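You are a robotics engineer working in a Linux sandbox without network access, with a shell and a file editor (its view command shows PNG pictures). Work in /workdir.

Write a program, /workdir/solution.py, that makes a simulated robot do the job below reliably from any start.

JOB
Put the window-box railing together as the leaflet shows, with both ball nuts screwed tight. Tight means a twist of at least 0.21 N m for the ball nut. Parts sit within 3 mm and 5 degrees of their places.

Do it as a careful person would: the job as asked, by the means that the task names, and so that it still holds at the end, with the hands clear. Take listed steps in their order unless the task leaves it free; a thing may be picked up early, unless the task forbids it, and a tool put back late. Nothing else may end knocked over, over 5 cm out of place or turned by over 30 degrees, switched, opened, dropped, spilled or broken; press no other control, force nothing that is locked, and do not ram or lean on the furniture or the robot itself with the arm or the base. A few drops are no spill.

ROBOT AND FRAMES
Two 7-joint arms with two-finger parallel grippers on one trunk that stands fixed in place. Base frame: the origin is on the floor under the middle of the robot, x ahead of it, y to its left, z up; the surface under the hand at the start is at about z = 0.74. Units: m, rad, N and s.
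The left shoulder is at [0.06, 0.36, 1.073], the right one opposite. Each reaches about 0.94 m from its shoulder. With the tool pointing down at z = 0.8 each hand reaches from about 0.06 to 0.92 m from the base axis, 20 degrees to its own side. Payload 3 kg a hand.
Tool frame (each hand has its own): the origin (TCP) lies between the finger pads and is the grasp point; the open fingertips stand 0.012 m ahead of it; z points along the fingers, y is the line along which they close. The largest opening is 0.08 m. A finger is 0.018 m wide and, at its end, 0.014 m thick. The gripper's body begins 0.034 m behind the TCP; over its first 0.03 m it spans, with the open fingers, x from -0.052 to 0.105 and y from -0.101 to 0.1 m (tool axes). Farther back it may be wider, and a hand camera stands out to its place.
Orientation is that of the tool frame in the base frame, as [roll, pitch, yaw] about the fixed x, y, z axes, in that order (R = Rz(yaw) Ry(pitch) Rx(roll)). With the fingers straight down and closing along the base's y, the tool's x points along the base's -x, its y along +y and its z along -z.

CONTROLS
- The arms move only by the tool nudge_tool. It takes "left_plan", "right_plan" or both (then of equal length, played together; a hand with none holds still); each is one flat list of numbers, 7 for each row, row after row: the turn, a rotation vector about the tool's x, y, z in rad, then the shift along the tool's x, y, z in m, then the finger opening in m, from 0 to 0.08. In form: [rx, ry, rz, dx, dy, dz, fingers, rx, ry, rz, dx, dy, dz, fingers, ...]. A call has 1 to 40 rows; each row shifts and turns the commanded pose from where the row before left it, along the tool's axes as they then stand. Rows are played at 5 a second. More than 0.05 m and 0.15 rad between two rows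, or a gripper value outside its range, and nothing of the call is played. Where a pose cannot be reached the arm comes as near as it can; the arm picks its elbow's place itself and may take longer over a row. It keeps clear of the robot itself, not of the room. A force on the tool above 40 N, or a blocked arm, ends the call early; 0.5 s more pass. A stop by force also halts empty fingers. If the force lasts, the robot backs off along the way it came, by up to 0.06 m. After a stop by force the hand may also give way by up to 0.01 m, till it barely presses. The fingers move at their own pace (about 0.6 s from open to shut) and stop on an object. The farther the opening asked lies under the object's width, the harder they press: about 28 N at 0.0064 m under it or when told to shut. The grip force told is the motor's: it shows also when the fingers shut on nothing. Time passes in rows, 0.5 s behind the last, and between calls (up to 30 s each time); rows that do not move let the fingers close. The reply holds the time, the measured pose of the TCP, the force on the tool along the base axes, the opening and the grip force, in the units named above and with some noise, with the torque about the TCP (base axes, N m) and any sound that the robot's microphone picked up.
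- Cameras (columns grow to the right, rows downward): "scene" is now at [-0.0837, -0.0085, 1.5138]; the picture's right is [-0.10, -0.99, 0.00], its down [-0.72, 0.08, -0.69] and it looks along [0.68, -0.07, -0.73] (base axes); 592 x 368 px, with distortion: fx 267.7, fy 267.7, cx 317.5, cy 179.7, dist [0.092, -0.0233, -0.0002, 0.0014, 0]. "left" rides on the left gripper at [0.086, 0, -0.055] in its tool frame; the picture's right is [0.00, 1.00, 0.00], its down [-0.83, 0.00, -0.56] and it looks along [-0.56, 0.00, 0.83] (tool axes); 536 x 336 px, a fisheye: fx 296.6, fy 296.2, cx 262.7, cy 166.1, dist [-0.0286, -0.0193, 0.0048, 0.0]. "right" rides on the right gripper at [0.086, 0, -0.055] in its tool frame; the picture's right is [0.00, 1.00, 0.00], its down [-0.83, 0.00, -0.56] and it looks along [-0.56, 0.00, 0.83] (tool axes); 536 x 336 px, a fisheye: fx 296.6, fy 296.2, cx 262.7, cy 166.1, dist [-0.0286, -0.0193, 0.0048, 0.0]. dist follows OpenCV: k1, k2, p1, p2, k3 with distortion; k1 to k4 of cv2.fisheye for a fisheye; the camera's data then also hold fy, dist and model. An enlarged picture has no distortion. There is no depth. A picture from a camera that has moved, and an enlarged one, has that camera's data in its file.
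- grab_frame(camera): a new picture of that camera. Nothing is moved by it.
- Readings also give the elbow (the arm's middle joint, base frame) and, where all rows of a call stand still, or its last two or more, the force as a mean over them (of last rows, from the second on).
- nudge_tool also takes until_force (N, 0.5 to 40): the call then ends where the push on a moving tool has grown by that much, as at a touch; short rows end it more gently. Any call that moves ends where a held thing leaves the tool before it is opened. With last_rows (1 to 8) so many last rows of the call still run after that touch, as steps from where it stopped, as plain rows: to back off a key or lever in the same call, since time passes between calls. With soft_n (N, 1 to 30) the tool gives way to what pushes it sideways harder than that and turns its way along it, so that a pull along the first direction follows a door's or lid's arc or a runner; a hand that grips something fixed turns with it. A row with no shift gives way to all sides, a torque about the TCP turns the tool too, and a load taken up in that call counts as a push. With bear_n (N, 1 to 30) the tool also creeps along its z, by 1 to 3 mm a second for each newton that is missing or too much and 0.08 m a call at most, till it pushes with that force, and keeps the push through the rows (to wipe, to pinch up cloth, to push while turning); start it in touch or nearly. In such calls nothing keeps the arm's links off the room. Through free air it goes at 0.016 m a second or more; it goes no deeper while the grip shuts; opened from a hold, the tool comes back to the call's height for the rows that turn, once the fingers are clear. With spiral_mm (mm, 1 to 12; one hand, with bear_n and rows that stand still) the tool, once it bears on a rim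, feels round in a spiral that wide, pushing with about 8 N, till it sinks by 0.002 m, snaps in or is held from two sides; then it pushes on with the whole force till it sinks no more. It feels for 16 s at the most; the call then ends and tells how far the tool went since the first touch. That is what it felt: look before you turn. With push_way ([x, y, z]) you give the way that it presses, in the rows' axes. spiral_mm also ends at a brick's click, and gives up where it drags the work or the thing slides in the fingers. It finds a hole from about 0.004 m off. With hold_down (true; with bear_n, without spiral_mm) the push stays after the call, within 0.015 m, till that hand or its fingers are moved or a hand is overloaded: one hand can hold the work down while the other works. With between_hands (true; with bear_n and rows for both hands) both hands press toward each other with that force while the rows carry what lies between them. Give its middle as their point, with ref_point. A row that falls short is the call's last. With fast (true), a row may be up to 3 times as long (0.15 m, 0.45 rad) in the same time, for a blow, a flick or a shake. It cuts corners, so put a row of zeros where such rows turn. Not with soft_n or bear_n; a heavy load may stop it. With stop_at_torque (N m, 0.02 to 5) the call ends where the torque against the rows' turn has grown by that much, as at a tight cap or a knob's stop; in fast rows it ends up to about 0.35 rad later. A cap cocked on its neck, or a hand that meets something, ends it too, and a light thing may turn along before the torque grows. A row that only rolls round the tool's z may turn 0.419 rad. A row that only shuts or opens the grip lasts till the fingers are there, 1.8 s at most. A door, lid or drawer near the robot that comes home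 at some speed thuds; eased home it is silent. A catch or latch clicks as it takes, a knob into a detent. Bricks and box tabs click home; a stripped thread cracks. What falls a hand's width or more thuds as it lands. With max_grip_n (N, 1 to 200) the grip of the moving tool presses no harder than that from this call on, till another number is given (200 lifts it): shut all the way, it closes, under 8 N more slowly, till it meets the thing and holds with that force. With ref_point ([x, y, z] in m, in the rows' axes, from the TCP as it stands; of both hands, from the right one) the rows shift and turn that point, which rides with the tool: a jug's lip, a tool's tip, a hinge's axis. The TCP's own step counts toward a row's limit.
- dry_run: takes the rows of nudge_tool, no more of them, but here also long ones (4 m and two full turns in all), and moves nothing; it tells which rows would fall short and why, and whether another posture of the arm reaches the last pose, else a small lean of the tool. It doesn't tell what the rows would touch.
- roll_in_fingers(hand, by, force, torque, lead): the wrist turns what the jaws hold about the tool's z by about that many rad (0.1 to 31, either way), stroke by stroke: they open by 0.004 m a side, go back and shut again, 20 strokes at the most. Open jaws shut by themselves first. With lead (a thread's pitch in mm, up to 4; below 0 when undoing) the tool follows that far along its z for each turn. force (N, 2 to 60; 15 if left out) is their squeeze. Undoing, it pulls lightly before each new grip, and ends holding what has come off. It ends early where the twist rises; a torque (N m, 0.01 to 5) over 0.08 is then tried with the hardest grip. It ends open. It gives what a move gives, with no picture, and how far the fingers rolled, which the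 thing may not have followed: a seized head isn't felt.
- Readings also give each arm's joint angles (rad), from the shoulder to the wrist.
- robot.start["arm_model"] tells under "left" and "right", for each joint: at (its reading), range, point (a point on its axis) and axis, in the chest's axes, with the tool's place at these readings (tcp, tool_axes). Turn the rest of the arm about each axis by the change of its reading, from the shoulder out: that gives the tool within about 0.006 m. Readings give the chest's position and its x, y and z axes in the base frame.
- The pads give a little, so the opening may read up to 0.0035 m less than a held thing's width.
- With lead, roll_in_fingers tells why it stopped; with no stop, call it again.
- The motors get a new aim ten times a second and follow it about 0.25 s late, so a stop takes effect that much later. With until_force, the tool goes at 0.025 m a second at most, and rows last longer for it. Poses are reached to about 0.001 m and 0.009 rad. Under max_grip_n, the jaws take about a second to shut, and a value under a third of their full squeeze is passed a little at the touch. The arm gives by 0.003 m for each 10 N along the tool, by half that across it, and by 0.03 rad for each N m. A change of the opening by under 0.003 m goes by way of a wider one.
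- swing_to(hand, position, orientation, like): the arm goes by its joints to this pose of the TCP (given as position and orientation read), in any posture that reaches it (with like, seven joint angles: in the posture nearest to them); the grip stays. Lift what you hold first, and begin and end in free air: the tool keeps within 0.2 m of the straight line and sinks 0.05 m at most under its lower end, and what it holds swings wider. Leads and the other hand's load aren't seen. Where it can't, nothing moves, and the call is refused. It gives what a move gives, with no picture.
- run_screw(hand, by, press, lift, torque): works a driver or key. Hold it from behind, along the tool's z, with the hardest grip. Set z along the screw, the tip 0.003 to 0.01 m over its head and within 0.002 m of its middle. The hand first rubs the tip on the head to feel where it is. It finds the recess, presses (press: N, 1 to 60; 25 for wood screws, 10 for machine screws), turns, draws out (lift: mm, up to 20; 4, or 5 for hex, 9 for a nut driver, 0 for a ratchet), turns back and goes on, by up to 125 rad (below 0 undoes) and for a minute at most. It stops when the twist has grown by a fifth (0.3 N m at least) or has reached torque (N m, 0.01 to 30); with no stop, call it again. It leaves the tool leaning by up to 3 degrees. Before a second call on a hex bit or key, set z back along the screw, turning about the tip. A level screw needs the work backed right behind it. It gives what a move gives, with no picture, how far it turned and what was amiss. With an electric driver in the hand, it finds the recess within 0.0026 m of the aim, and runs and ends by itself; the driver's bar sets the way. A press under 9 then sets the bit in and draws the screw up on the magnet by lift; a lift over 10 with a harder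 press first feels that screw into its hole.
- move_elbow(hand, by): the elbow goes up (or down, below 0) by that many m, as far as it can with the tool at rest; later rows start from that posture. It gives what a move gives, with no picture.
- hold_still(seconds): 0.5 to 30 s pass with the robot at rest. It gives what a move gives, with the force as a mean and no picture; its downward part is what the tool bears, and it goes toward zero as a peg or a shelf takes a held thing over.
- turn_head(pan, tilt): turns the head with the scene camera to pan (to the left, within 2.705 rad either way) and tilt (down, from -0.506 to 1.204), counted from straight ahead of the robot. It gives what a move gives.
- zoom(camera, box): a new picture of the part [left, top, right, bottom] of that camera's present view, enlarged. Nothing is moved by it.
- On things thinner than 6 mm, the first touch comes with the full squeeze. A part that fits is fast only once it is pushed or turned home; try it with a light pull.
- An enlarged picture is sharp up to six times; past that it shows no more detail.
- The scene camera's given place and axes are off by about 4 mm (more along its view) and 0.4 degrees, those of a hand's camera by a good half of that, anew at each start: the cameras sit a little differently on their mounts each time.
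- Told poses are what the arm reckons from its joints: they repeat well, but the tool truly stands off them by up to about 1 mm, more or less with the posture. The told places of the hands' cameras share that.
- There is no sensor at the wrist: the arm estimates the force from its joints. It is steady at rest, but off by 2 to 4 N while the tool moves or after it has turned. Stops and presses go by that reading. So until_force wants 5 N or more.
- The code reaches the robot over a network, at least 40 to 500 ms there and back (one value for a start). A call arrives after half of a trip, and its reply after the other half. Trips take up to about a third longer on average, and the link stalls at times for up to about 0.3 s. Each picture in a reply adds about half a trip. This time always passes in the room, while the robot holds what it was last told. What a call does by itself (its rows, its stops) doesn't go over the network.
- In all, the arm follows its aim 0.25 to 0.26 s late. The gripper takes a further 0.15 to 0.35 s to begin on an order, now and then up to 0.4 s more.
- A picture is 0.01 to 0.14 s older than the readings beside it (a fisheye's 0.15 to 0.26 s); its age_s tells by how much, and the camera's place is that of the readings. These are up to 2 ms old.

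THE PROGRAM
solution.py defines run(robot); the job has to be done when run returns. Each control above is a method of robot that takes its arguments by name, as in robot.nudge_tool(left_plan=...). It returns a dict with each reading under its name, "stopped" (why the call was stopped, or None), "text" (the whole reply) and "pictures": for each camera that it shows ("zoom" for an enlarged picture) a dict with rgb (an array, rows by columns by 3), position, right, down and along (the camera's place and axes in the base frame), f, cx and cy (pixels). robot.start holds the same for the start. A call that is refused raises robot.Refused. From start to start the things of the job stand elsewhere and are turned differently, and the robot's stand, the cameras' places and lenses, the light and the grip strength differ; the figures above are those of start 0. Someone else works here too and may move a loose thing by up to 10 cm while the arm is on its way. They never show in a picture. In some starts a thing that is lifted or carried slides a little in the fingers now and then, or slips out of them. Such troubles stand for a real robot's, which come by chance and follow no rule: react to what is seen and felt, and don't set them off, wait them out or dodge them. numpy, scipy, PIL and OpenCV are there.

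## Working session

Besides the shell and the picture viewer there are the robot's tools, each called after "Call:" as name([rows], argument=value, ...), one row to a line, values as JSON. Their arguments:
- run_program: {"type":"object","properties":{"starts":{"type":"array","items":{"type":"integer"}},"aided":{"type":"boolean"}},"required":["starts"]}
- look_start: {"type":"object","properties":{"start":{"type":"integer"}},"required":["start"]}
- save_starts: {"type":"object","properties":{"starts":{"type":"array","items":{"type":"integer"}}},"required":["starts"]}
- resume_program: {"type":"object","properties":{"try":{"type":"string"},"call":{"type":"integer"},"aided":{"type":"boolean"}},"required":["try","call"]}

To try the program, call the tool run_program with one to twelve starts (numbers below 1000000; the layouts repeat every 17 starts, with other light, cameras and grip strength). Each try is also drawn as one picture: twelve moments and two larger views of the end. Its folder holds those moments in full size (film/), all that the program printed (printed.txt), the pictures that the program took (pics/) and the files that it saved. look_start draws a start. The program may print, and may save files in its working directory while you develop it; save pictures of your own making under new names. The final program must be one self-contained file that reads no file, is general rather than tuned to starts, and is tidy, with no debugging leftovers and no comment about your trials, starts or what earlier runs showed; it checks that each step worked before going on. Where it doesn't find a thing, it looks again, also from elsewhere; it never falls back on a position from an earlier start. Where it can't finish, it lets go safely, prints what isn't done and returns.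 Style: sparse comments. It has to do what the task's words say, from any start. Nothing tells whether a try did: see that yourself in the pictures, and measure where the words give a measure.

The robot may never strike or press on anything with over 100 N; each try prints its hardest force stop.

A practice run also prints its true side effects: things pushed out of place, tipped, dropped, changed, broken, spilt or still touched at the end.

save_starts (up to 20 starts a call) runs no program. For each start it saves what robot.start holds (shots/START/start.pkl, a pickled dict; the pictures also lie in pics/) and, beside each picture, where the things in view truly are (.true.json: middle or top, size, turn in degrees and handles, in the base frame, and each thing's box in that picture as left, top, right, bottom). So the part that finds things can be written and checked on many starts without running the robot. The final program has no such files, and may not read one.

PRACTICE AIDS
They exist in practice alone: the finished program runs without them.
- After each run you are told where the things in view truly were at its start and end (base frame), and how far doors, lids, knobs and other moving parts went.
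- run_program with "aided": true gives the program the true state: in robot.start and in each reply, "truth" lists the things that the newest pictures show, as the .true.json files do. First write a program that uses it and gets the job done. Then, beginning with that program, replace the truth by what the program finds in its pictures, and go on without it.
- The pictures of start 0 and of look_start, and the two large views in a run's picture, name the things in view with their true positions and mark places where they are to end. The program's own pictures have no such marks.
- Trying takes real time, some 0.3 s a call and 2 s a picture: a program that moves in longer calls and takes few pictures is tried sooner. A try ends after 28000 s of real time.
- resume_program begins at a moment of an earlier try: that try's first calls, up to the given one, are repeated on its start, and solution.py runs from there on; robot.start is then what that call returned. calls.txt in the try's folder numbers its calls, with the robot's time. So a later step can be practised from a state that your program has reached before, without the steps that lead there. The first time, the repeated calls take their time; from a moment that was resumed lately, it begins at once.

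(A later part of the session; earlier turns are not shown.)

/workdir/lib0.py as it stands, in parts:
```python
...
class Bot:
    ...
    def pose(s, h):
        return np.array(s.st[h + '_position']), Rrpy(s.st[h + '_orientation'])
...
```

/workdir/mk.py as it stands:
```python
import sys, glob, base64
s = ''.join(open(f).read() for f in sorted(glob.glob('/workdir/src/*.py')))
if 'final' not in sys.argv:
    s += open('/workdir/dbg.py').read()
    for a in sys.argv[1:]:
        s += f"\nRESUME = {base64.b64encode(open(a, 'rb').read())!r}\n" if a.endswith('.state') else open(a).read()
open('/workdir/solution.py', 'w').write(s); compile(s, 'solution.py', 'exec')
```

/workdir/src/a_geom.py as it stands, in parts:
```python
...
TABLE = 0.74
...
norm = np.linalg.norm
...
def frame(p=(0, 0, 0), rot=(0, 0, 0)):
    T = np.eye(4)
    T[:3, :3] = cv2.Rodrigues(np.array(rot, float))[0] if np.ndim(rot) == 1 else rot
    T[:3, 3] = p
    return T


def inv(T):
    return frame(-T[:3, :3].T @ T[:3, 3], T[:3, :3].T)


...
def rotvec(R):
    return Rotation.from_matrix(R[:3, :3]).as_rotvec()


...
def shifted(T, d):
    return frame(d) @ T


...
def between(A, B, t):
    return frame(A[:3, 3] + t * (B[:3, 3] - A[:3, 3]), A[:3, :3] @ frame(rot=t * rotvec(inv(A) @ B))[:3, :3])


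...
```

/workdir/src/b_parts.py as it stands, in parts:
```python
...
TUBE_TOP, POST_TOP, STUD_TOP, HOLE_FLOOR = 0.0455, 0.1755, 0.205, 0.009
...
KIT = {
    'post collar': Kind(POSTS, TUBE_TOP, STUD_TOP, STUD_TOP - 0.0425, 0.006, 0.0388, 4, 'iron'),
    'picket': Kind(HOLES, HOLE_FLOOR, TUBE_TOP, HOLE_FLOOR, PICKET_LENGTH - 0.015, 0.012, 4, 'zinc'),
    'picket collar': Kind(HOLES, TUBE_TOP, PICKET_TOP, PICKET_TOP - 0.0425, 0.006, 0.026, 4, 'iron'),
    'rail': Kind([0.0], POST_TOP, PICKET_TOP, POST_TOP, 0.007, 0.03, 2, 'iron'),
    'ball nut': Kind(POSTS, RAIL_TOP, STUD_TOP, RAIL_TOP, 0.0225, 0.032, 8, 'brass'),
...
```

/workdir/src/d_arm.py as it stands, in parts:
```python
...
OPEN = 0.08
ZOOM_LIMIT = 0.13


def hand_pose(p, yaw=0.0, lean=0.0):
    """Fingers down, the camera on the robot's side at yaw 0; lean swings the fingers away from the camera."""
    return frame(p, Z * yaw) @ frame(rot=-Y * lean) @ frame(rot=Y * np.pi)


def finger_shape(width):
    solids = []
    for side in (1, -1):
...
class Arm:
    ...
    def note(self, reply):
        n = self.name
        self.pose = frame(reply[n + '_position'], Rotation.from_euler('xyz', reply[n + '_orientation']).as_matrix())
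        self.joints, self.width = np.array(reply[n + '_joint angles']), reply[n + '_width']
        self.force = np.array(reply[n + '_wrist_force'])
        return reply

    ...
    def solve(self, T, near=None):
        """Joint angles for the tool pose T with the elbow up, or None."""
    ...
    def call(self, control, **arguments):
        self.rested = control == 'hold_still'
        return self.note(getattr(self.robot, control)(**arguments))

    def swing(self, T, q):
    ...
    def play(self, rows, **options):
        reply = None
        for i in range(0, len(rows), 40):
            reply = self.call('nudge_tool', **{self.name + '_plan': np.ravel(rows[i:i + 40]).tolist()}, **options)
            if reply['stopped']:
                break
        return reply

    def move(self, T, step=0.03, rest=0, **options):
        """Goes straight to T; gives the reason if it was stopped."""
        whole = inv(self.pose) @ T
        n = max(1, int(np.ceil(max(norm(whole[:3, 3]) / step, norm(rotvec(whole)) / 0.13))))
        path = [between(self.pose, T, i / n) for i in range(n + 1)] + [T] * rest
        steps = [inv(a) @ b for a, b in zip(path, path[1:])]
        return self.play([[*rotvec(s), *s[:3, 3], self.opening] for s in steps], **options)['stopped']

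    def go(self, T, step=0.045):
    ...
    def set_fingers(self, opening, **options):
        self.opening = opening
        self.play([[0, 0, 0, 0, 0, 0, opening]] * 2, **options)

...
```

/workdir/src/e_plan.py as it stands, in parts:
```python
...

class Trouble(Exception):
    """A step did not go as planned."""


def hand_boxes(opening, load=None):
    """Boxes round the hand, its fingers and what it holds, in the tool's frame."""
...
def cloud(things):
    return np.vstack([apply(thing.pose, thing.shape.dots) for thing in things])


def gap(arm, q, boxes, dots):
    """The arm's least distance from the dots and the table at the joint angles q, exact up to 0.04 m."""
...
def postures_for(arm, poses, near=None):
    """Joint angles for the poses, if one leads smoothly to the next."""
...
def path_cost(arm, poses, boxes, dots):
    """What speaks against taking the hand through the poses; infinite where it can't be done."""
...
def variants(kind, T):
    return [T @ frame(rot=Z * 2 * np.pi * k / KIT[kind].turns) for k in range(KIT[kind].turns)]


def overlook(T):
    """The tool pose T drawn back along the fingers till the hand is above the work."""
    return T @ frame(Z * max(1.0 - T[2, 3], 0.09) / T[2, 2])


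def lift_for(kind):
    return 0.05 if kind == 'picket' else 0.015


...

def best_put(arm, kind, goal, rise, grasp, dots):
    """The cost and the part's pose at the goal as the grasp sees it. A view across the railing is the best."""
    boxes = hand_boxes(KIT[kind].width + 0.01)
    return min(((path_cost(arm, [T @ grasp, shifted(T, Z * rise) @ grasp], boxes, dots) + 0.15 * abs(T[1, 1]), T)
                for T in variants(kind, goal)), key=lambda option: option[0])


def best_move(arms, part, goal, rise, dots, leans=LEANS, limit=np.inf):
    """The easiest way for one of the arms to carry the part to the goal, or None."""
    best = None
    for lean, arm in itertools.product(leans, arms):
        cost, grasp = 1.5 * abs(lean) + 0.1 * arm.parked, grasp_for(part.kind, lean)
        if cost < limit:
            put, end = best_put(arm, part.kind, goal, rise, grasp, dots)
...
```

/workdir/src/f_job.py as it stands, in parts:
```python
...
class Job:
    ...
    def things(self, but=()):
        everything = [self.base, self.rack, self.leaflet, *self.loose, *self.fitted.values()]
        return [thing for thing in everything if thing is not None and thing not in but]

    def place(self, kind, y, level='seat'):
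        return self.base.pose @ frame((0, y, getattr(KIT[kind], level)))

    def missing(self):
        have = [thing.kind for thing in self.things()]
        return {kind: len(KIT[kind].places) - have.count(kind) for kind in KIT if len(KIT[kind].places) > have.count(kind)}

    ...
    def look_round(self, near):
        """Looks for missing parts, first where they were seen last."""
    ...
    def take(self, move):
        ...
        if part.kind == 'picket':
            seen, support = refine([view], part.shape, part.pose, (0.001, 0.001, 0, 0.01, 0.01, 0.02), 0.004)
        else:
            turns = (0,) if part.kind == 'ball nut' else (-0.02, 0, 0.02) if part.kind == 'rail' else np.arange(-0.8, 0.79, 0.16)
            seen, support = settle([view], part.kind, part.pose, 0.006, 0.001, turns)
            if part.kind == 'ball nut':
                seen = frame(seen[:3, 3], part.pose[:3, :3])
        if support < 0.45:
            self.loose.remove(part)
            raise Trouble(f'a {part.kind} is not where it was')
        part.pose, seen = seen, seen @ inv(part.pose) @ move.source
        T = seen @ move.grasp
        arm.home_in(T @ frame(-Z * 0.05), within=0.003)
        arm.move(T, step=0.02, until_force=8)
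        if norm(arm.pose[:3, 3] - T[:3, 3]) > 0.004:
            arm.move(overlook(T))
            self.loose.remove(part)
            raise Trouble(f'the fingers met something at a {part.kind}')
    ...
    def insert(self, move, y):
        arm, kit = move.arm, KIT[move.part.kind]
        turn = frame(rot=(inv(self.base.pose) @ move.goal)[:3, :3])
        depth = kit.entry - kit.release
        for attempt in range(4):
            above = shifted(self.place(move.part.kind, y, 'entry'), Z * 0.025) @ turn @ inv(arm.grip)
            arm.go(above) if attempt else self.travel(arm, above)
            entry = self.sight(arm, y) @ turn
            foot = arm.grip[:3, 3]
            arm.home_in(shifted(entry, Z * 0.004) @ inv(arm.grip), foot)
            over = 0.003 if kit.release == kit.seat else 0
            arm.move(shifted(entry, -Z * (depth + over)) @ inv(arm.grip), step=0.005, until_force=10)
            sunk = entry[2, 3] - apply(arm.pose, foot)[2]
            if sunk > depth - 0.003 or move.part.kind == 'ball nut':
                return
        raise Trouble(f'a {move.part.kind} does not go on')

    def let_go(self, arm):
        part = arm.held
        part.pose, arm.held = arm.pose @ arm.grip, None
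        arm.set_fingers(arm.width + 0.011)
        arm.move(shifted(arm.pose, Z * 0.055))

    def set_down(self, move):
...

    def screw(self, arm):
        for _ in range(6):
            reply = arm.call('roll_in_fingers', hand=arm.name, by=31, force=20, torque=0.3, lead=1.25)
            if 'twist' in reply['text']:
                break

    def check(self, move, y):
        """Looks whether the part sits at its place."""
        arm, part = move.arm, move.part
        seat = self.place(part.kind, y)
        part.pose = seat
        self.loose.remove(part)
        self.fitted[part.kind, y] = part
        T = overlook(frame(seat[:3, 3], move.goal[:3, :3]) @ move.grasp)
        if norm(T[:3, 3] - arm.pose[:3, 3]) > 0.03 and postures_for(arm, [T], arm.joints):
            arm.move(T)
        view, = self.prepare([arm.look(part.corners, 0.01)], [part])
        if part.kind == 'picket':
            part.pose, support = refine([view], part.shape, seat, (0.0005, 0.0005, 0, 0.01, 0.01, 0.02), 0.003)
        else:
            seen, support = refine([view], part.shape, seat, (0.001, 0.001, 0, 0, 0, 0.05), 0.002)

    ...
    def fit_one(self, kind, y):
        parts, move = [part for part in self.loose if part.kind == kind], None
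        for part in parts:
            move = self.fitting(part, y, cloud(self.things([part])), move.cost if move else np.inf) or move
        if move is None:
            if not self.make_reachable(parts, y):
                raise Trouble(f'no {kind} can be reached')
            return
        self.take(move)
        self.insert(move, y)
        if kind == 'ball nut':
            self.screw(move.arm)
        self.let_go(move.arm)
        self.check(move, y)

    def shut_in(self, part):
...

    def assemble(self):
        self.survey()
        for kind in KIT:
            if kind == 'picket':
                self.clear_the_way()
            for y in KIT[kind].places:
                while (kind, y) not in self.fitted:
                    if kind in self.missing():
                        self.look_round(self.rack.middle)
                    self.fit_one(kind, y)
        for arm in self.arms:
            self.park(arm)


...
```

```bash
cd /workdir && cat dbg.py off.py t6.py t7.py mz.py; ls runs
```

```text
# ======== development only
import pickle as _pk, time as _tm, base64 as _b64, traceback as _tb, zlib as _zl
np.set_printoptions(suppress=True, linewidth=200)
_log = open('log.txt', 'w'); _S = dict(n=0, calls=0, t=0, views=[], truth=None)
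def LOG(*a): print(*a, file=_log, flush=True)
def _p(T): return np.round(np.r_[T[:3, 3] * 1000, rotvec(T) * 1000], 1).tolist()
class _Robot:
    def __init__(s, r): s._r = r; s.start = r.start; s.Refused = r.Refused
    def __getattr__(s, name):
        f = getattr(s._r, name)
        def g(**k):
            _S['calls'] += 1
            try: rep = f(**k)
            except s.Refused as e: LOG(f"  #{_S['calls']} {name} REFUSED {e}"); raise
            if rep.get('truth'): _S['truth'] = rep['truth']
            if name in ('zoom', 'hold_still', 'turn_head'): return rep
            h = k.get('hand') or ('left' if 'left_plan' in k else 'right'); _S['t'] = rep['time_s']
            skip = ('time_s', 'left_', 'right_', 'chest', 'head pan', 'left joints', 'right joints')
            extra = [l for l in rep['text'].split('\n') if not l.startswith(skip)]
            rows = len(k.get(h + '_plan', [])) // 7; opts = {a: b for a, b in k.items() if not a.endswith('_plan') and a not in ('hand', 'position', 'orientation', 'like')}
            LOG(f"  #{_S['calls']} {rep['time_s']} {name[:5]} {h[0]} {rows or ''} {opts or ''} p{rep[h + '_position']} w{rep[h + '_width']} F{rep[h + '_wrist_force']} q3 {rep[h + '_joint angles'][2]:.2f}", extra or '')
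            if rep['stopped']: LOG('     STOPPED', rep['stopped'])
            return rep
        return g
def _flush():
    for v in _S['views']:
        if v.dirty:
            im = (255 * (v.rgb / 255.) ** 0.7).astype(np.uint8)
            for uv in v.drawn:
                for u in uv: cv2.circle(im, tuple((u * 16).astype(int).tolist()), 10, (255, 0, 0), -1, cv2.LINE_AA, 4)
            cv2.imwrite(v.name + '.jpg', im[..., ::-1]); v.dirty = False
    _S['views'] = _S['views'][-30:]
_look = Arm.look
def _dbg_look(self, points, margin=0.01):
    _flush(); v = _look(self, points, margin); _S['n'] += 1
    import sys; v.name = f"v{_S['n']:03d}_{sys._getframe(1).f_code.co_name}"; v.drawn = []; v.dirty = True; _S['views'].append(v)
    _pk.dump(dict(png=cv2.imencode('.png', v.rgb)[1], f=v.f, cx=v.centre[0] + 0.5, cy=v.centre[1] + 0.5, position=v.told[:3, 3], right=v.told[:3, 0], down=v.told[:3, 1], along=v.told[:3, 2],
                  tool=v.tool, pose=self.pose, mount=self.mount, width=self.width, hand=self.name, q=self.joints, grip=self.grip, held=self.held and self.held.kind,
                  things=[(t.kind, t.pose) for t in _S['job'].things()], truth=_S['truth']), open(v.name + '.pkl', 'wb'))
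    return v
Arm.look = _dbg_look
_refine = refine
def refine(views, shape, T, spread=(0.005, 0.005, 0.0005, 0, 0, 0.1), reach=0.002, about=(0, 0, 0)):
    U, s = _refine(views, shape, T, spread, reach, about)
    if len(views) == 1 and hasattr(views[0], 'name') and 'survey' not in views[0].name:
        v = views[0]; kind = [k for k in SHAPES if SHAPES[k] is shape]
        v.drawn.append(v.lines(shape, U, 5 / v.scale(apply(U, shape.corners)))[1]); v.dirty = True
        LOG(f'     fit {v.name} {kind} d{_p(frame(-np.array(about)) @ inv(T) @ U @ frame(about))} s {s:.2f}')
    return U, s
def _trace(name):
    f = getattr(Job, name)
    def g(self, *a, **k):
        if name in ('fit_one', 'clear_the_way'): _state(self)
        d = [x if not isinstance(x, Move) else f'{x.part.kind} {x.arm.name} at {np.round(x.source[:3, 3], 3)} cost {x.cost:.2f} lean {np.arcsin(np.clip(x.grasp[1, 2], -1, 1)):.2f} yaw {np.degrees(yaw_of(x.source)) + 90:.0f}' + (f'>{np.degrees(yaw_of(x.goal)) + 90:.0f} to {np.round(x.goal[:3, 3], 3)}' if x.goal is not None else '') for x in a if isinstance(x, (Move, str, float))]
        LOG(name, *(d if name not in ('insert', 'check') else '')); t = _tm.process_time()
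        try: r = f(self, *a, **k)
        except Trouble as e:
            if name in ('fit_one', 'clear_the_way', 'survey'): LOG('TROUBLE', e); print(f"#{_S['calls']} trouble:", e)
            raise
        if name in ('survey', 'look_round'):
            LOG('  mounts', [_p(a.mount) for a in self.arms]); LOG('  missing', self.missing())
            for th in self.things() if name == 'survey' else self.loose[-1:]: LOG('  ', th.kind, np.round(th.pose[:3, 3], 4), round(np.degrees(yaw_of(th.pose))))
        return r
    setattr(Job, name, g)
for _n in ('survey', 'look_round', 'take', 'insert', 'check', 'set_down', 'fit_one', 'clear_the_way', 'screw', 'square', 'recover'):
    if hasattr(Job, _n): _trace(_n)
def _state(job):
    arms = [{k: v for k, v in a.__dict__.items() if k not in ('robot', 'held')} for a in job.arms]
    for a in arms: a['lens'] = {k: (np.zeros(v.shape, np.uint8) if k == 'rgb' else v) for k, v in a['lens'].items()}
    th = lambda t: t and (t.kind, t.pose)
    rest = {k: v for k, v in job.__dict__.items() if k not in ('robot', 'arms', 'base', 'rack', 'leaflet', 'loose', 'fitted', 'bare', 'survey')}
    st = dict(arms=arms, base=th(job.base), rack=th(job.rack), leaflet=th(job.leaflet), loose=[th(t) for t in job.loose], fitted={k: th(t) for k, t in job.fitted.items()}, bare=job.bare > 0.5, calls=_S['calls'], n=_S['n'], rest=rest)
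    open(f"s{_S['calls']:04d}.state", 'wb').write(_zl.compress(_pk.dumps(st))); LOG(f"STATE {_S['calls']}")
def _restore(robot, blob):
    st = _pk.loads(_zl.decompress(blob)); job = Job.__new__(Job); job.robot = robot; job.arms = []; job.__dict__.update(st['rest'])
    for d in st['arms']:
        a = Arm.__new__(Arm); a.__dict__.update(d); a.robot = robot; a.held = None; job.arms.append(a)
    th = lambda t: t and Thing(*t)
    job.base, job.rack, job.leaflet = th(st['base']), th(st['rack']), th(st['leaflet']); job.loose = [th(t) for t in st['loose']]
    job.fitted = {k: th(t) for k, t in st['fitted'].items()}; job.bare = st['bare'] * 1.0; _S['calls'], _S['n'] = st['calls'], st['n']
    job.survey = lambda: None
    return job
_init = Job.__init__
def _dbg_init(self, robot):
    if RESUME: self.__dict__.update(_restore(robot, _b64.b64decode(RESUME)).__dict__)
    else: _init(self, robot)
    _S['job'] = self
Job.__init__ = _dbg_init
_run = run
RESUME = None
def run(robot):
    t = _tm.time()
    try: _run(_Robot(robot))
    except Exception: LOG(_tb.format_exc()); print(_tb.format_exc()[-260:])
    _flush(); print(f"calls {_S['calls']} pictures {_S['n']} sim {_S['t']} real {_tm.time() - t:.0f} cpu {_tm.process_time():.0f}")
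import pickle, glob, json, sys, time, os
from PIL import Image
for _f in sorted(glob.glob('/workdir/src/*.py')): exec(compile(open(_f).read(), _f, 'exec'))
class Fake:
    def __init__(s, n): s.start = pickle.load(open(f'/workdir/shots/{n % 17}/start.pkl', 'rb'))
def loadv(f, mount=None):
    z = pickle.load(open(f, 'rb'))
    if 'png' in z: z['rgb'] = cv2.imdecode(z['png'], 1)
    v = View(z, z.get('mount') if mount is None else mount); v.z = z; v.name = os.path.basename(f)[:-4]
    if 'tool' in z: v.tool = z['tool']; v.hand = v.blockers = [(finger_shape(z['width']), v.tool)]
    return v
def draw(views, items, out, cols=3, size=536, gam=0.7):
    ims = []
    for k, v in enumerate(views):
        im = (255 * (v.rgb / 255.) ** gam).astype(np.uint8)
        for shape, T in (items(k) if callable(items) else items):
            P, uv, n = v.lines(shape, T, 4 * max(1, 536 / size) / v.scale(apply(T, shape.corners)))
            for u in uv: cv2.circle(im, tuple((u * 16).astype(int)), 8, (255, 0, 0), -1, cv2.LINE_AA, 4)
        c = np.zeros((size, size, 3), np.uint8); s = size / max(im.shape[:2]); im = cv2.resize(im, None, fx=s, fy=s, interpolation=cv2.INTER_AREA); c[:im.shape[0], :im.shape[1]] = im[:size, :size]
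        cv2.putText(c, getattr(v, 'name', ''), (4, 14), 0, 0.45, (255, 255, 0), 1); ims.append(c)
    while len(ims) % cols: ims.append(ims[0] * 0)
    Image.fromarray(np.vstack([np.hstack(ims[i:i + cols]) for i in range(0, len(ims), cols)])).save(out)
def truth(n):
    T = {}
    for c in ('scene', 'left', 'right'):
        for t in json.load(open(f'/workdir/shots/{n % 17}/pics/000_{c}.true.json'))['things']: T[(t['name'], tuple(t['centre']))] = t
    return list(T.values())
from off import *
np.set_printoptions(suppress=True, linewidth=200)
for R in sys.argv[1:]:
    R += '/'; n = int(R.split('start')[1][:-1]); t = time.time()
    job = Job(Fake(n)); S = [loadv(R + f'scene{i}.pkl') for i in range(2)]
    job.scene_views = lambda *a: job.prepare(S)
    job.find_work(); print(job.base.pose[:3, 3], time.time() - t)
    V = []
    for h in ('right', 'left'):
        U = [v for v in map(loadv, sorted(glob.glob(R + 'v*survey.pkl'))) if v.z['hand'] == h]
        C = [v for v in map(loadv, sorted(glob.glob(R + 'v*cal.pkl'))) if v.z['hand'] == h][1:]
        base, _ = settle([v for v in U if v.shows(job.base) > 0.3], 'base', job.base.pose, 0.021, 0.003, (-0.02, 0, 0.02))
        M, job.base.pose, s = calibrate(C + U, base); print(np.round(np.r_[M[:3, 3], rotvec(M)] * 1000, 2), job.base.pose[:3, 3], s); V += U
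    job.take_stock(V); print(job.missing(), time.time() - t)
    job.bare = layer(job.prepare(V), 'table', 0); cv2.imwrite(f'pics/bare{n}.png', (job.bare * 255).astype(np.uint8))
    for a in job.arms: a.parked = True
    def take(move): print('  take', move.part.kind, move.arm.name, np.round(move.source[:2, 3], 3), f'cost {move.cost:.2f} lean {np.arcsin(move.grasp[1, 2]):.2f} yaw {np.degrees(yaw_of(move.source)) + 90:.0f}', *((round(np.degrees(yaw_of(move.goal))) + 90, np.round(move.goal[:3, 3], 3)) if move.goal is not None else ()), round(time.time() - t))
    def set_down(move): move.part.pose = move.goal; print('    down', move.goal[:2, 3].round(3))
    def check(move, y): move.part.pose = job.place(move.part.kind, y); job.loose.remove(move.part); job.fitted[move.part.kind, y] = move.part
    job.take, job.set_down, job.check = take, set_down, check
    job.insert = job.screw = job.let_go = job.survey = job.park = lambda *a: None
    job.assemble()
exec(open('t6.py').read().replace('job.assemble()', ''))
def why(arm, q, boxes, dots):
    T, caps = arm.links(q); P = apply(inv(T), dots)
    out = [round(1000 * box_gap(P, boxes[i:i + 1])) for i in range(len(boxes))]
    wrist = np.hypot(np.maximum(np.hypot(P[:, 0], P[:, 1]) - 0.088, 0), np.maximum(abs(P[:, 2] + 0.13) - 0.025, 0)).min()
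    c = []
    for a, b, r in caps:
        P = dots - a; al = np.clip(P @ (b - a) / ((b - a) @ (b - a)), 0, 1); c.append(round(1000 * (norm(P - al[:, None] * (b - a), axis=1).min() - r)))
    return out[:7], min(out[7:]), 99, c[2:], round(1000 * (apply(T, PALM_CORNERS)[:, 2].min() - TABLE))
print(job.leaflet.pose[:2, 3], yaw_of(job.leaflet.pose))
for part in job.loose:
    if part.pose[0, 3] > 0.79 and part.kind == 'picket collar' and part.pose[1, 3] < 0:
        print(part.kind, part.pose[:2, 3]); dots = cloud([t for t in job.things([part]) if t.kind not in KIT]); out = []
        for lean in LEANS:
            for arm in job.arms:
                for a in np.arange(24) * 15:
                    src = upright(*part.pose[:2, 3], np.radians(a - 90))
                    T = src @ grasp_for(part.kind, lean); q = arm.solve(T)
                    if q is not None:
                        w = why(arm, q, hand_boxes(0.04), dots); out.append((min(*w[0], w[1], w[2], *[c - 10 for c in w[3]], w[4]), arm.name, lean, a, w, round(q[3], 2), round(path_cost(arm, [T, overlook(T)], hand_boxes(0.04), dots), 2)))
        for o in sorted(out, key=lambda o: -o[0])[:12]: print(*o)
import sys, pickle, numpy as np, cv2, glob
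from PIL import Image
def mont(files, out, cols=3, size=536, gam=0.7):
    ims=[]
    for f in files:
        im = pickle.load(open(f,'rb'))['rgb'] if f.endswith('pkl') else np.array(Image.open(f).convert('RGB'))
        im=(255*(im/255.)**gam).astype(np.uint8)
        s=size/max(im.shape[:2])
        if abs(s-1)>1e-3: im=cv2.resize(im,None,fx=s,fy=s,interpolation=cv2.INTER_AREA if s<1 else cv2.INTER_CUBIC)
        ims.append((f,im))
    H=max(i.shape[0] for f,i in ims); out_=[]
    for f,im in ims:
        c=np.zeros((H,size,3),np.uint8); c[:im.shape[0],:im.shape[1]]=im[:H,:size]
        cv2.putText(c,f.split('/')[-1][:-4],(4,14),0,0.5,(255,255,0),1); out_.append(c)
    while len(out_)%cols: out_.append(out_[0]*0)
    Image.fromarray(np.vstack([np.hstack(out_[i:i+cols]) for i in range(0,len(out_),cols)])).save(out)
if __name__=='__main__':
    mont(sys.argv[4:], sys.argv[1], int(sys.argv[2]), int(sys.argv[3]))
002_start1
003_start0
004_start0
005_start0
006_start0
006_start13
007_start0
007_start1
007_start7
008_start0
009_start4
010_start4
011_start4
012_start4
```

View /workdir/start0/pics/000_scene.png

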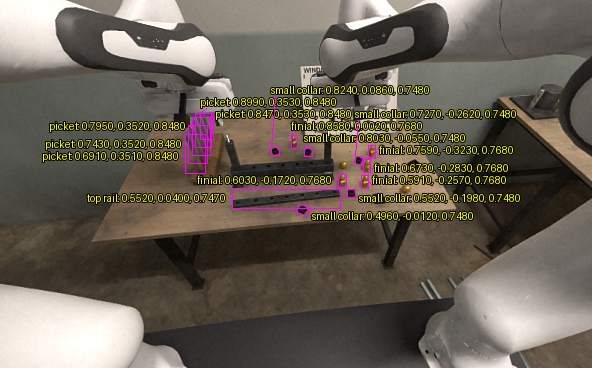

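```bash
cd /workdir && ls pics | head -50; ls runs/011_start4 | grep -v '^v' | head -40; grep STATE runs/011_start4/log.txt | tr '\n' ' '; tail -50 runs/011_start4/log.txt | cut -c1-220; cat exp3.py; nproc; free -g
```

```text
a.png
a0.png
a7.png
arm16.png
arm4.png
b.png
bare0.png
bare1.png
d_baseL0.png
d_fin0.png
d_lc0.png
d_nut0.png
d_railL0.png
d_sc0.png
d_tip0.png
leaf.png
leaf2.png
m_scene0.png
m_scene1.png
calls.txt
film
film.png
log.txt
pics
printed.txt
s0226.state
s0229.state
s0251.state
s0269.state
s0292.state
s0311.state
s0335.state
s0356.state
s0370.state
solution.py
STATE 226 STATE 229 STATE 251 STATE 269 STATE 292 STATE 311 STATE 335 STATE 356 STATE 370   #365 574.7 nudge l 5  p[0.5379, 0.0761, 0.9996] w0.0218 F[-0.2, -1.3, -2.1] q3 0.12 
  #366 576.5 swing l   p[0.4441, 0.2301, 1.0005] w0.0218 F[0.3, -1.6, -1.0] q3 0.01 
  #367 578.2 nudge l 5  p[0.4437, 0.2304, 0.8067] w0.0218 F[-0.1, -0.4, -1.1] q3 0.02 
  #368 581.0 nudge l 9 {'until_force': 7} p[0.4445, 0.2296, 0.7668] w0.0218 F[-0.5, 0.2, 1.1] q3 -0.01 ["stopped in row 9 (left hand): the force on the tool changed by as much as was asked; the commanded pose now lies on
     STOPPED stopped in row 9 (left hand): the force on the tool changed by as much as was asked; the commanded pose now lies on the row's line, as far along as the tool got
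  #369 582.2 nudge l 2  p[0.4445, 0.2296, 0.7668] w0.0328 F[-0.4, -0.4, 0.7] q3 -0.01 
  #370 583.3 nudge l 2  p[0.4447, 0.2298, 0.8221] w0.0328 F[-1.4, -0.7, -0.3] q3 -0.01 
STATE 370
fit_one rail 0.0
take rail left at [0.495 0.099 0.74 ] cost 0.34 lean 0.00 yaw -90>-90 to [0.639 0.1   0.916]
  #371 584.9 nudge l 4  p[0.4449, 0.2303, 1.0002] w0.0328 F[-0.8, -0.4, 0.3] q3 0.00 
  #372 587.6 swing l   p[0.4953, 0.0989, 1.0007] w0.0328 F[0.2, -0.1, -0.8] q3 -0.00 
     fit v061_take ['rail'] d[0.3, -0.1, -0.0, -0.0, 0.0, -4.3] s 0.62
  #375 591.2 nudge l 7  p[0.4944, 0.0994, 0.8043] w0.0497 F[0.7, -0.4, -0.4] q3 0.02 
  #376 593.9 nudge l 3 {'until_force': 8} p[0.4936, 0.1002, 0.7543] w0.0497 F[0.4, 0.6, 0.1] q3 0.01 
  #377 595.4 nudge l 2  p[0.4937, 0.1002, 0.7544] w0.0301 F[-0.3, 0.3, 1.5] q3 0.01 
  #378 596.4 nudge l 1  p[0.4938, 0.1006, 0.7687] w0.0299 F[-0.3, 0.2, -3.6] q3 0.01 
insert
  #379 598.5 nudge l 6  p[0.4939, 0.0993, 0.9994] w0.0299 F[-1.3, -0.4, -2.5] q3 0.05 
  #380 600.2 swing l   p[0.6391, 0.1, 1.0004] w0.0299 F[0.3, 0.3, -2.0] q3 0.01 
  #381 601.0 nudge l 1  p[0.6394, 0.1004, 0.9935] w0.0299 F[-0.3, 0.1, -2.7] q3 0.01 
     fit v062_sight ['rail'] d[0.0, -0.4, -0.3, 6.2, -0.1, 1.7] s 0.72
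     fit v062_sight ['base'] d[0.0, -0.0, 0.0, 0.0, 0.0, 0.0] s 0.00
TROUBLE the place for a part cannot be made out
Traceback (most recent call last):
  File "solution.py", line 1281, in run
    try: _run(_Robot(robot))
         ~~~~^^^^^^^^^^^^^^^
  File "solution.py", line 1187, in run
    Job(robot).assemble()
    ~~~~~~~~~~~~~~~~~~~^^
  File "solution.py", line 1181, in assemble
    self.fit_one(kind, y)
    ~~~~~~~~~~~~^^^^^^^^^
  File "solution.py", line 1244, in g
    try: r = f(self, *a, **k)
             ~^^^^^^^^^^^^^^^
  File "solution.py", line 1152, in fit_one
    self.insert(move, y)
    ~~~~~~~~~~~^^^^^^^^^
  File "solution.py", line 1244, in g
    try: r = f(self, *a, **k)
             ~^^^^^^^^^^^^^^^
  File "solution.py", line 1047, in insert
    entry = self.sight(arm, y) @ turn
            ~~~~~~~~~~^^^^^^^^
  File "solution.py", line 1037, in sight
    raise Trouble('the place for a part cannot be made out')
<run_path>.Trouble: the place for a part cannot be made out


def _asm(self):
    parts = sorted([p for p in self.loose if p.kind == 'picket collar'], key=lambda p: p.pose[1, 3])
    for part, h in zip(parts, (0.09, 0.065, 0.045, 0.03, 0.015)):
        move = ways_to_pick(self.arms[:1], part, cloud(self.things([part])))[0]; self.take(move)
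        move.arm.move(shifted(move.arm.pose, Z * (h - 0.015))); move.arm.held = None; move.arm.set_fingers(0.05); move.arm.move(shifted(move.arm.pose, Z * 0.1))
Job.assemble = _asm
2
               total        used        free      shared  buff/cache   available
Mem:               3           0           3           0           0           3
Swap:              0           0           0
```

View /workdir/pics/leaf2.png

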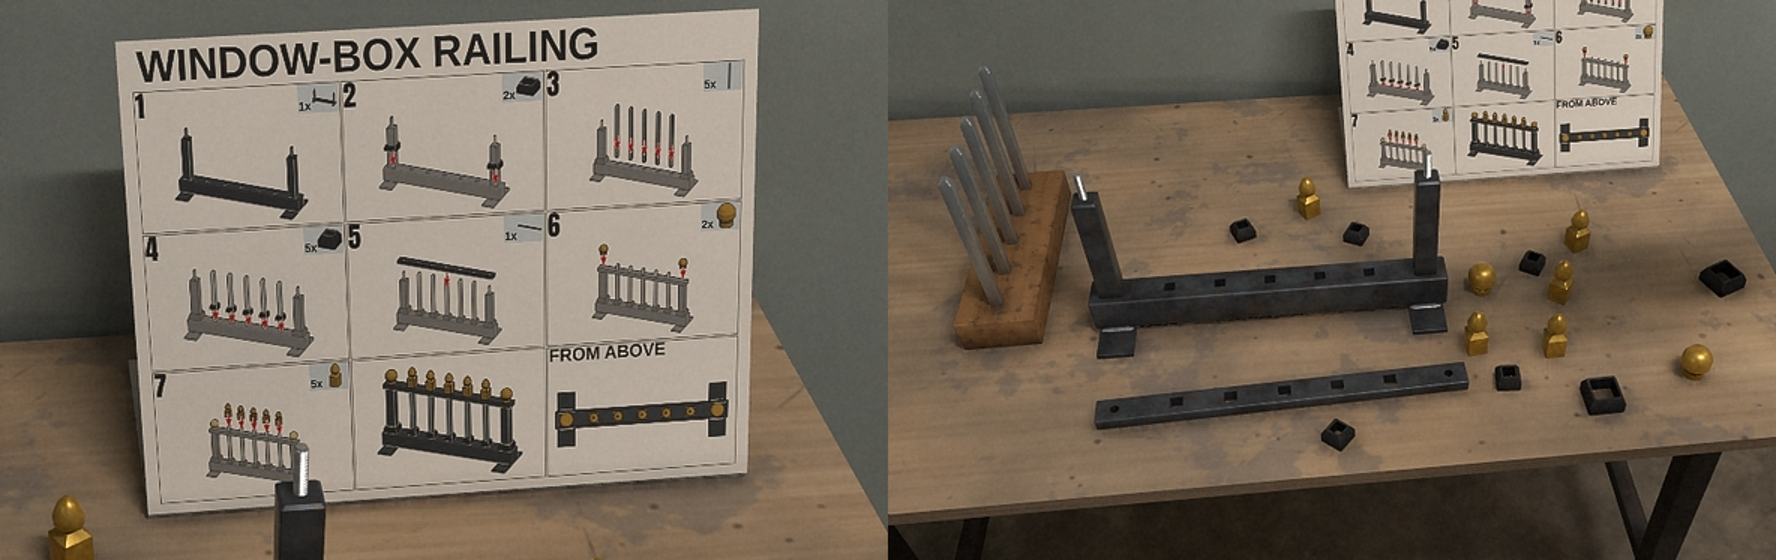

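View /workdir/runs/011_start4/film.png

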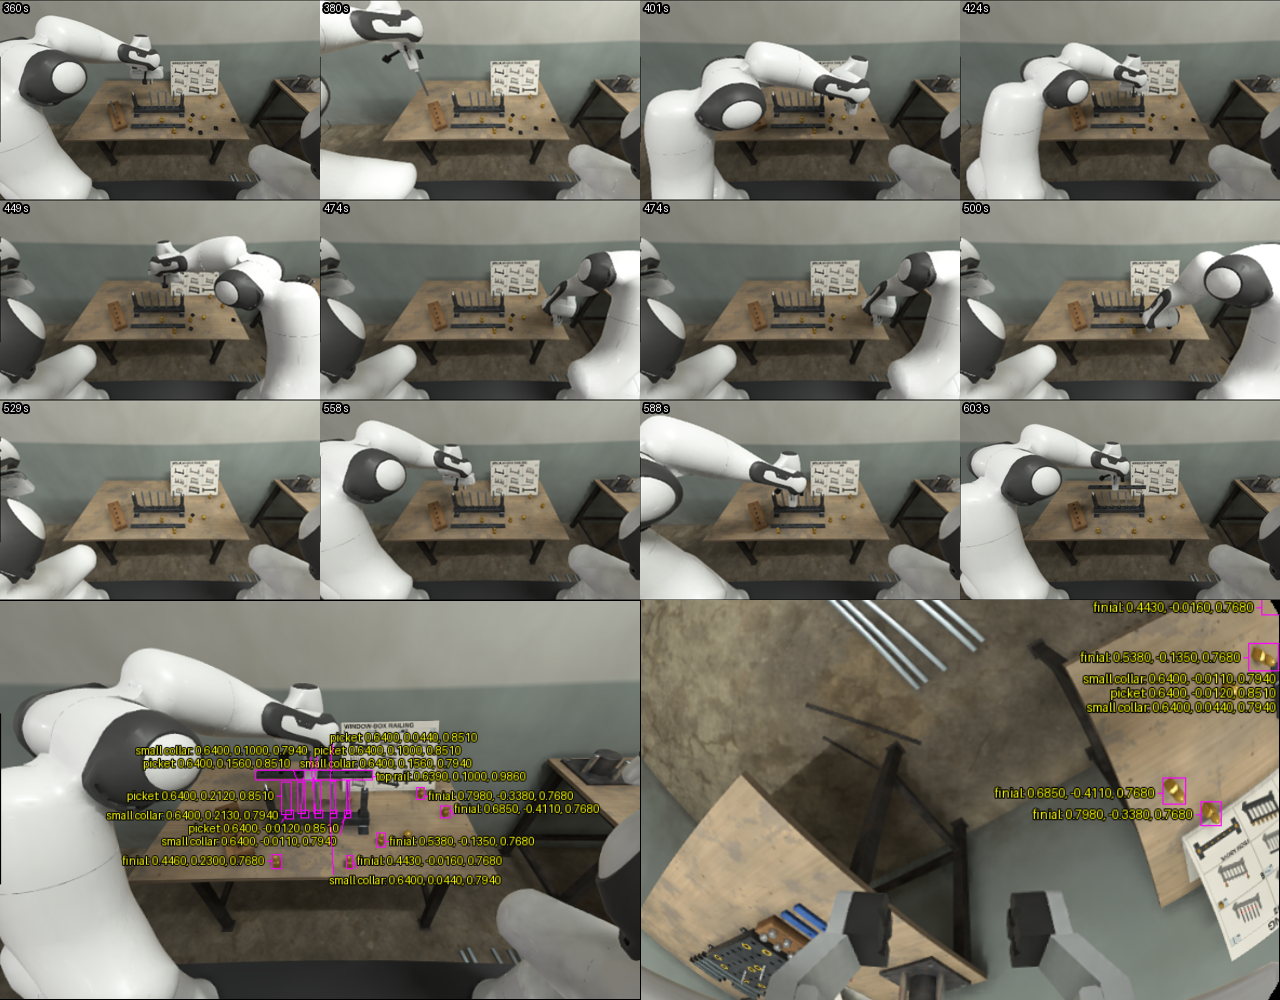

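```bash
cd /workdir && python3 - <<'E'
s=open('src/f_job.py').read()
s=s.replace("""            above = shifted(self.place(move.part.kind, y, 'entry'), Z * 0.025) @ turn @ inv(arm.grip)
""","""            aside = -0.055 * X * (move.part.kind == 'rail')
            above = shifted(self.place(move.part.kind, y, 'entry'), Z * 0.025 + aside) @ turn @ inv(arm.grip)
""")
s=s.replace("""            if 'twist' in reply['text']:
                break""","""            if 'twist' in reply['text'] or _ == 2:
                break""")
open('src/f_job.py','w').write(s)
E
python3 mk.py runs/011_start4/s0370.state
```

```text
(no output)
```

Call:
resume_program(try="011_start4", call=370)

```text
start 4: the program ran to its end; ended at 603 s after 9 calls; force stops 0; side effects: picket shoe was dropped, not set down; picket shoe was dropped, not set down; picket shoe was dropped, not set down; picket shoe was dropped, not set down; picket shoe was dropped, not set down; picture: runs/013_start4/film.png
truly, at the start (base frame, m): picket middle [0.5, 0.368, 0.848], turned -61.0 degrees; small collar middle [0.441, -0.194, 0.748], turned 179.0 degrees; finial middle [0.798, -0.338, 0.768], turned 144.0 degrees; picket middle [0.546, 0.393, 0.848], turned -61.0 degrees; small collar middle [0.472, -0.132, 0.748], turned -123.0 degrees; finial middle [0.538, -0.135, 0.768], turned 46.0 degrees; picket middle [0.591, 0.418, 0.848], turned -61.0 degrees; small collar middle [0.598, -0.16, 0.748], turned 31.0 degrees; finial middle [0.685, -0.411, 0.768], turned 20.0 degrees; picket middle [0.637, 0.443, 0.848], turned -61.0 degrees; small collar middle [0.551, -0.452, 0.748], turned 72.0 degrees; finial middle [0.791, -0.179, 0.768], turned -148.0 degrees; picket middle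 [0.683, 0.468, 0.848], turned -61.0 degrees; small collar middle [0.478, -0.307, 0.748], turned -101.0 degrees; finial middle [0.539, 0.075, 0.768], turned -19.0 degrees; top rail middle [0.495, 0.1, 0.747], turned -90.0 degrees
truly, at the end (base frame, m): picket middle [0.64, -0.012, 0.851], turned 0.0 degrees; small collar middle [0.641, -0.012, 0.794], turned -89.0 degrees; finial middle [0.798, -0.338, 0.768], turned 144.0 degrees; picket middle [0.64, 0.212, 0.851], turned 0.0 degrees; small collar middle [0.64, 0.156, 0.794], turned -90.0 degrees; finial middle [0.538, -0.135, 0.768], turned 46.0 degrees; picket middle [0.64, 0.1, 0.851], turned 0.0 degrees; small collar middle [0.64, 0.212, 0.794], turned 180.0 degrees; finial middle [0.685, -0.411, 0.768], turned 20.0 degrees; picket middle [0.64, 0.044, 0.851], turned -90.0 degrees; small collar middle [0.64, 0.1, 0.794], turned -1.0 degrees; finial middle [0.443, -0.016, 0.768], turned 0.0 degrees; picket middle [0.64, 0.156, 0.851], turned 0.0 degrees; small collar middle [0.64, 0.044, 0.794], turned -180.0 degrees; finial middle [0.448, 0.229, 0.768], turned 0.0 degrees; top rail middle [0.493, 0.101, 0.747], turned -90.0 degrees
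#379 trouble: the arm was stopped on its way
self.fly(arm, T)
    ~~~~~~~~^^^^^^^^
  File "solution.py", line 970, in fly
    arm.go(start[0])
    ~~~~~~^^^^^^^^^^
  File "solution.py", line 607, in go
    raise Trouble('the arm was stopped on its way')
<run_path>.Trouble: the arm was stopped on its way

calls 379 pictures 61 sim 603.3 real 25 cpu 4
```

```bash
cd /workdir && cat runs/013_start4/log.txt | cut -c1-420 | head -20
```

```text
STATE 370
clear_the_way
STATE 370
fit_one rail 0.0
take rail left at [0.495 0.099 0.74 ] cost 0.34 lean 0.00 yaw -90>-90 to [0.639 0.1   0.916]
  #371 589.0 nudge l 4  p[0.4453, 0.2289, 0.9989] w0.0328 F[0.1, 1.0, 1.2] q3 0.00 
  #372 592.5 swing l   p[0.4952, 0.0995, 0.9999] w0.0328 F[1.0, 0.8, 0.2] q3 -0.01 
     fit v061_take ['rail'] d[0.5, -0.2, -0.0, -0.0, -0.0, -1.4] s 0.65
  #375 596.1 nudge l 7  p[0.4948, 0.1, 0.8043] w0.0499 F[0.6, -0.3, -0.6] q3 0.01 
  #376 598.8 nudge l 3 {'until_force': 8} p[0.4941, 0.0996, 0.754] w0.0499 F[-0.8, 0.8, 0.9] q3 0.01 
  #377 600.2 nudge l 2  p[0.4942, 0.0998, 0.754] w0.0301 F[-0.2, 0.8, 0.5] q3 0.01 
  #378 601.3 nudge l 2  p[0.4935, 0.1, 0.768] w0.0301 F[0.3, 0.4, -3.0] q3 0.02 
insert
  #379 603.3 nudge l 6  p[0.4933, 0.0996, 0.956] w0.0 F[-2.2, 1.4, 2.2] q3 0.05 ['stopped in row 6 (left hand): the held thing left the tool; the commanded pose is now the measured one']
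     STOPPED stopped in row 6 (left hand): the held thing left the tool; the commanded pose is now the measured one
TROUBLE the arm was stopped on its way
Traceback (most recent call last):
  File "solution.py", line 1282, in run
    try: _run(_Robot(robot))
         ~~~~^^^^^^^^^^^^^^^
```

```bash
cd /workdir && python3 - <<'E'
s=open('src/d_arm.py').read()
s=s.replace('''        return self.note(getattr(self.robot, control)(**arguments))
''','''        reply = self.note(getattr(self.robot, control)(**arguments))
        if self.held and self.width < KIT[self.held.kind].width - 0.007:
            part, self.held = self.held, None
            raise Trouble(f'a {part.kind} slipped out of the fingers', part, self.pose[:3, 3])
        return reply
''')
s=s.replace('''    def move(self, T, step=0.03, rest=0, **options):
        """Goes straight to T; gives the reason if it was stopped."""
        whole = inv(self.pose) @ T
        n = max(1, int(np.ceil(max(norm(whole[:3, 3]) / step, norm(rotvec(whole)) / 0.13))))
        path = [between(self.pose, T, i / n) for i in range(n + 1)] + [T] * rest
        steps = [inv(a) @ b for a, b in zip(path, path[1:])]
        return self.play([[*rotvec(s), *s[:3, 3], self.opening] for s in steps], **options)['stopped']
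''','''    def follow(self, path, **options):
        """Goes through the poses, a row for each; gives the reason if it was stopped."""
        steps = [inv(a) @ b for a, b in zip([self.pose] + path, path)]
        return self.play([[*rotvec(s), *s[:3, 3], self.opening] for s in steps], **options)['stopped']

    def move(self, T, step=0.03, **options):
        whole = inv(self.pose) @ T
        n = max(1, int(np.ceil(max(norm(whole[:3, 3]) / step, norm(rotvec(whole)) / 0.13))))
        return self.follow([between(self.pose, T, i / n) for i in range(1, n + 1)], **options)
''')
s=s.replace('''ZOOM_LIMIT = 0.13
''','''ZOOM_LIMIT = 0.13


class Trouble(Exception):
    """A step did not go as planned; a part may have gone astray near some place."""

    def __init__(self, words, part=None, near=None):
        super().__init__(words)
        self.part, self.near = part, part.middle if near is None and part else near
''')
open('src/d_arm.py','w').write(s)

s=open('src/e_plan.py').read()
s=s.replace('''

class Trouble(Exception):
    """A step did not go as planned."""
''','')
s=s.replace('''def lift_for(kind):''','''def slanted(grasp, share=1.0):
    """The grasp turned about the pads towards a slant at which the hand can pass down beside a post."""
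    turn = share * (SLANT - np.arctan2(grasp[1, 2], -grasp[2, 2]))
    return frame(Z * PADS, X * turn) @ frame(-Z * PADS) @ grasp


def lift_for(kind):''')
s=s.replace('''SKEWS =''','''SLANT, PADS, MOST_DROP = 1.05, 0.007, 0.075
SKEWS =''')
s=s.replace('''def best_put(arm, kind, goal, rise, grasp, dots):
    """The cost and the part's pose at the goal as the grasp sees it. A view across the railing is the best."""
    boxes = hand_boxes(KIT[kind].width + 0.01)
    return min(((path_cost(arm, [T @ grasp, shifted(T, Z * rise) @ grasp], boxes, dots) + 0.15 * abs(T[1, 1]), T)
                for T in variants(kind, goal)), key=lambda option: option[0])
''','''def best_put(arm, kind, goal, rise, grasp, dots):
    """The cost and the part's pose at the goal as the grasp sees it. A view across the railing is the best."""
    boxes, options = hand_boxes(KIT[kind].width + 0.01), [(np.inf, None)]
    for T in variants(kind, goal):
        poses = [T @ grasp, shifted(T, Z * rise) @ grasp]
        if 'collar' in kind and goal[2, 3] > TABLE + TUBE_TOP:
            if T[0, 1] < 0.9:
                continue
            low = shifted(T, Z * (TABLE + TUBE_TOP + MOST_DROP - T[2, 3]))
            poses = [low @ slanted(grasp)] + [T @ slanted(grasp, share) for share in (1, 0.5)] + poses
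        options.append((path_cost(arm, poses, boxes, dots) + 0.15 * abs(T[1, 1]), T))
    return min(options, key=lambda option: option[0])
''')
open('src/e_plan.py','w').write(s)

s=open('src/f_job.py').read()
s=s.replace('''            self.loose.remove(part)
            raise Trouble(f'a {part.kind} is not where it was')''','''            raise Trouble(f'a {part.kind} is not where it was', part)''')
s=s.replace('''            self.loose.remove(part)
            raise Trouble(f'the fingers met something at a {part.kind}')''','''            raise Trouble(f'the fingers met something at a {part.kind}', part)''')
s=s.replace('''            self.loose.remove(part)
            raise Trouble(f'the grasp missed a {part.kind}')''','''            raise Trouble(f'the grasp missed a {part.kind}', part)''')
s=s.replace('''    def let_go(self, arm):
        part = arm.held
        part.pose, arm.held = arm.pose @ arm.grip, None
        arm.set_fingers(arm.width + 0.011)
        arm.move(shifted(arm.pose, Z * 0.055))
''','''    def lower(self, arm):
        """Swings the hand, with a light grip, out from over the bar, and slides the collar down beside it."""
        part, grasp, start = arm.held, inv(arm.grip), arm.pose @ arm.grip
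        arm.set_fingers(0, max_grip_n=5)
        arm.follow([shifted(start, -Z * 0.008 * min(t, 1)) @ slanted(grasp, t)
                    for t in (*np.linspace(0.04, 1.04, 26), 1.02, 1)])
        arm.grip = inv(slanted(grasp))
        boxes, dots = hand_boxes(arm.width + 0.011), cloud(self.things([part]))
        for drop in np.arange(0, MOST_DROP + 0.001, 0.005):
            T = shifted(start, Z * (TABLE + TUBE_TOP + drop - start[2, 3])) @ slanted(grasp)
            q = arm.solve(T, arm.joints)
            if q is not None and gap(arm, q, boxes, dots) > 0.005:
                break
        arm.move(T, step=0.01, until_force=12, max_grip_n=10)

    def let_go(self, arm):
        part = arm.held
        part.pose, arm.held = arm.pose @ arm.grip, None
        arm.set_fingers(arm.width + 0.011, max_grip_n=200)
        arm.move(arm.pose @ frame(-Z * 0.055))
''')
s=s.replace('''        T = overlook(frame(seat[:3, 3], move.goal[:3, :3]) @ move.grasp)
        if norm(T[:3, 3] - arm.pose[:3, 3]) > 0.03 and postures_for(arm, [T], arm.joints):
            arm.move(T)
''','')
s=s.replace('''(0.001, 0.001, 0, 0, 0, 0.05), 0.002)''','''(0.001, 0.001, 0.003, 0, 0, 0.05), 0.003)''')
s=s.replace('''        if kind == 'ball nut':
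            self.screw(move.arm)
''','''        if kind == 'ball nut':
            self.screw(move.arm)
        elif 'collar' in kind:
            self.lower(move.arm)
''')
s=s.replace('''    def screw(self, arm):
''','''    def screw(self, arm):
        part, arm.held = arm.held, None
''')
s=s.replace('''            if 'twist' in reply['text'] or _ == 2:
                break''','''            if 'twist' in reply['text'] or _ == 2:
                break
        arm.held = part''')
s=s.replace('''                    if kind in self.missing():
                        self.look_round(self.rack.middle)
                    self.fit_one(kind, y)
''','''                    try:
                        self.fit_one(kind, y)
                    except Trouble as trouble:
                        self.recover(trouble)
''')
s=s.replace('''    def assemble(self):''','''    def recover(self, trouble):
        if trouble.part is None:
            raise trouble
        self.loose.remove(trouble.part)
        for arm in self.arms:
            if arm.width < 0.01:
                arm.set_fingers(0.04, max_grip_n=200)
        self.look_round(trouble.near)

    def assemble(self):''')
open('src/f_job.py','w').write(s)
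s=open('dbg.py').read()
s=s.replace("'screw', 'square', 'recover'","'screw', 'lower', 'recover'")
open('dbg.py','w').write(s)
E
python3 mk.py runs/011_start4/s0370.state
```

```text
(no output)
```

Call:
resume_program(try="011_start4", call=370)

```text
start 4: the program ran to its end; ended at 615 s after 18 calls; force stops 0; side effects: top rail is still touched; picket shoe was dropped, not set down; picket shoe was dropped, not set down; picket shoe was dropped, not set down; picket shoe was dropped, not set down; picket shoe was dropped, not set down; picture: runs/014_start4/film.png
truly, at the start (base frame, m): picket middle [0.5, 0.368, 0.848], turned -61.0 degrees; small collar middle [0.441, -0.194, 0.748], turned 179.0 degrees; finial middle [0.798, -0.338, 0.768], turned 144.0 degrees; picket middle [0.546, 0.393, 0.848], turned -61.0 degrees; small collar middle [0.472, -0.132, 0.748], turned -123.0 degrees; finial middle [0.538, -0.135, 0.768], turned 46.0 degrees; picket middle [0.591, 0.418, 0.848], turned -61.0 degrees; small collar middle [0.598, -0.16, 0.748], turned 31.0 degrees; finial middle [0.685, -0.411, 0.768], turned 20.0 degrees; picket middle [0.637, 0.443, 0.848], turned -61.0 degrees; small collar middle [0.551, -0.452, 0.748], turned 72.0 degrees; finial middle [0.791, -0.179, 0.768], turned -148.0 degrees; picket middle [0.683, 0.468, 0.848], turned -61.0 degrees; small collar middle [0.478, -0.307, 0.748], turned -101.0 degrees; finial middle [0.539, 0.075, 0.768], turned -19.0 degrees; top rail middle [0.495, 0.1, 0.747], turned -90.0 degrees
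truly, at the end (base frame, m): picket middle [0.633, -0.009, 0.852], turned 3.0 degrees; small collar middle [0.634, -0.009, 0.794], turned -87.0 degrees; finial middle [0.798, -0.338, 0.768], turned 144.0 degrees; picket middle [0.622, 0.215, 0.851], turned 3.0 degrees; small collar middle [0.625, 0.159, 0.794], turned -87.0 degrees; finial middle [0.538, -0.135, 0.768], turned 46.0 degrees; picket middle [0.627, 0.103, 0.852], turned 3.0 degrees; small collar middle [0.622, 0.215, 0.794], turned -177.0 degrees; finial middle [0.685, -0.411, 0.768], turned 20.0 degrees; picket middle [0.631, 0.047, 0.852], turned -87.0 degrees; small collar middle [0.628, 0.103, 0.794], turned 3.0 degrees; finial middle [0.443, -0.016, 0.768], turned 0.0 degrees; picket middle [0.624, 0.159, 0.852], turned 3.0 degrees; small collar middle [0.631, 0.047, 0.794], turned -177.0 degrees; finial middle [0.448, 0.229, 0.768], turned 0.0 degrees; top rail middle [0.585, 0.099, 0.982], turned -90.0 degrees
#388 trouble: the place for a part cannot be made out
n.py", line 1069, in insert
    entry = self.sight(arm, y) @ turn
            ~~~~~~~~~~^^^^^^^^
  File "solution.py", line 1058, in sight
    raise Trouble('the place for a part cannot be made out')
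<run_path>.Trouble: the place for a part cannot be made out

calls 388 pictures 63 sim 613.9 real 66 cpu 5
```

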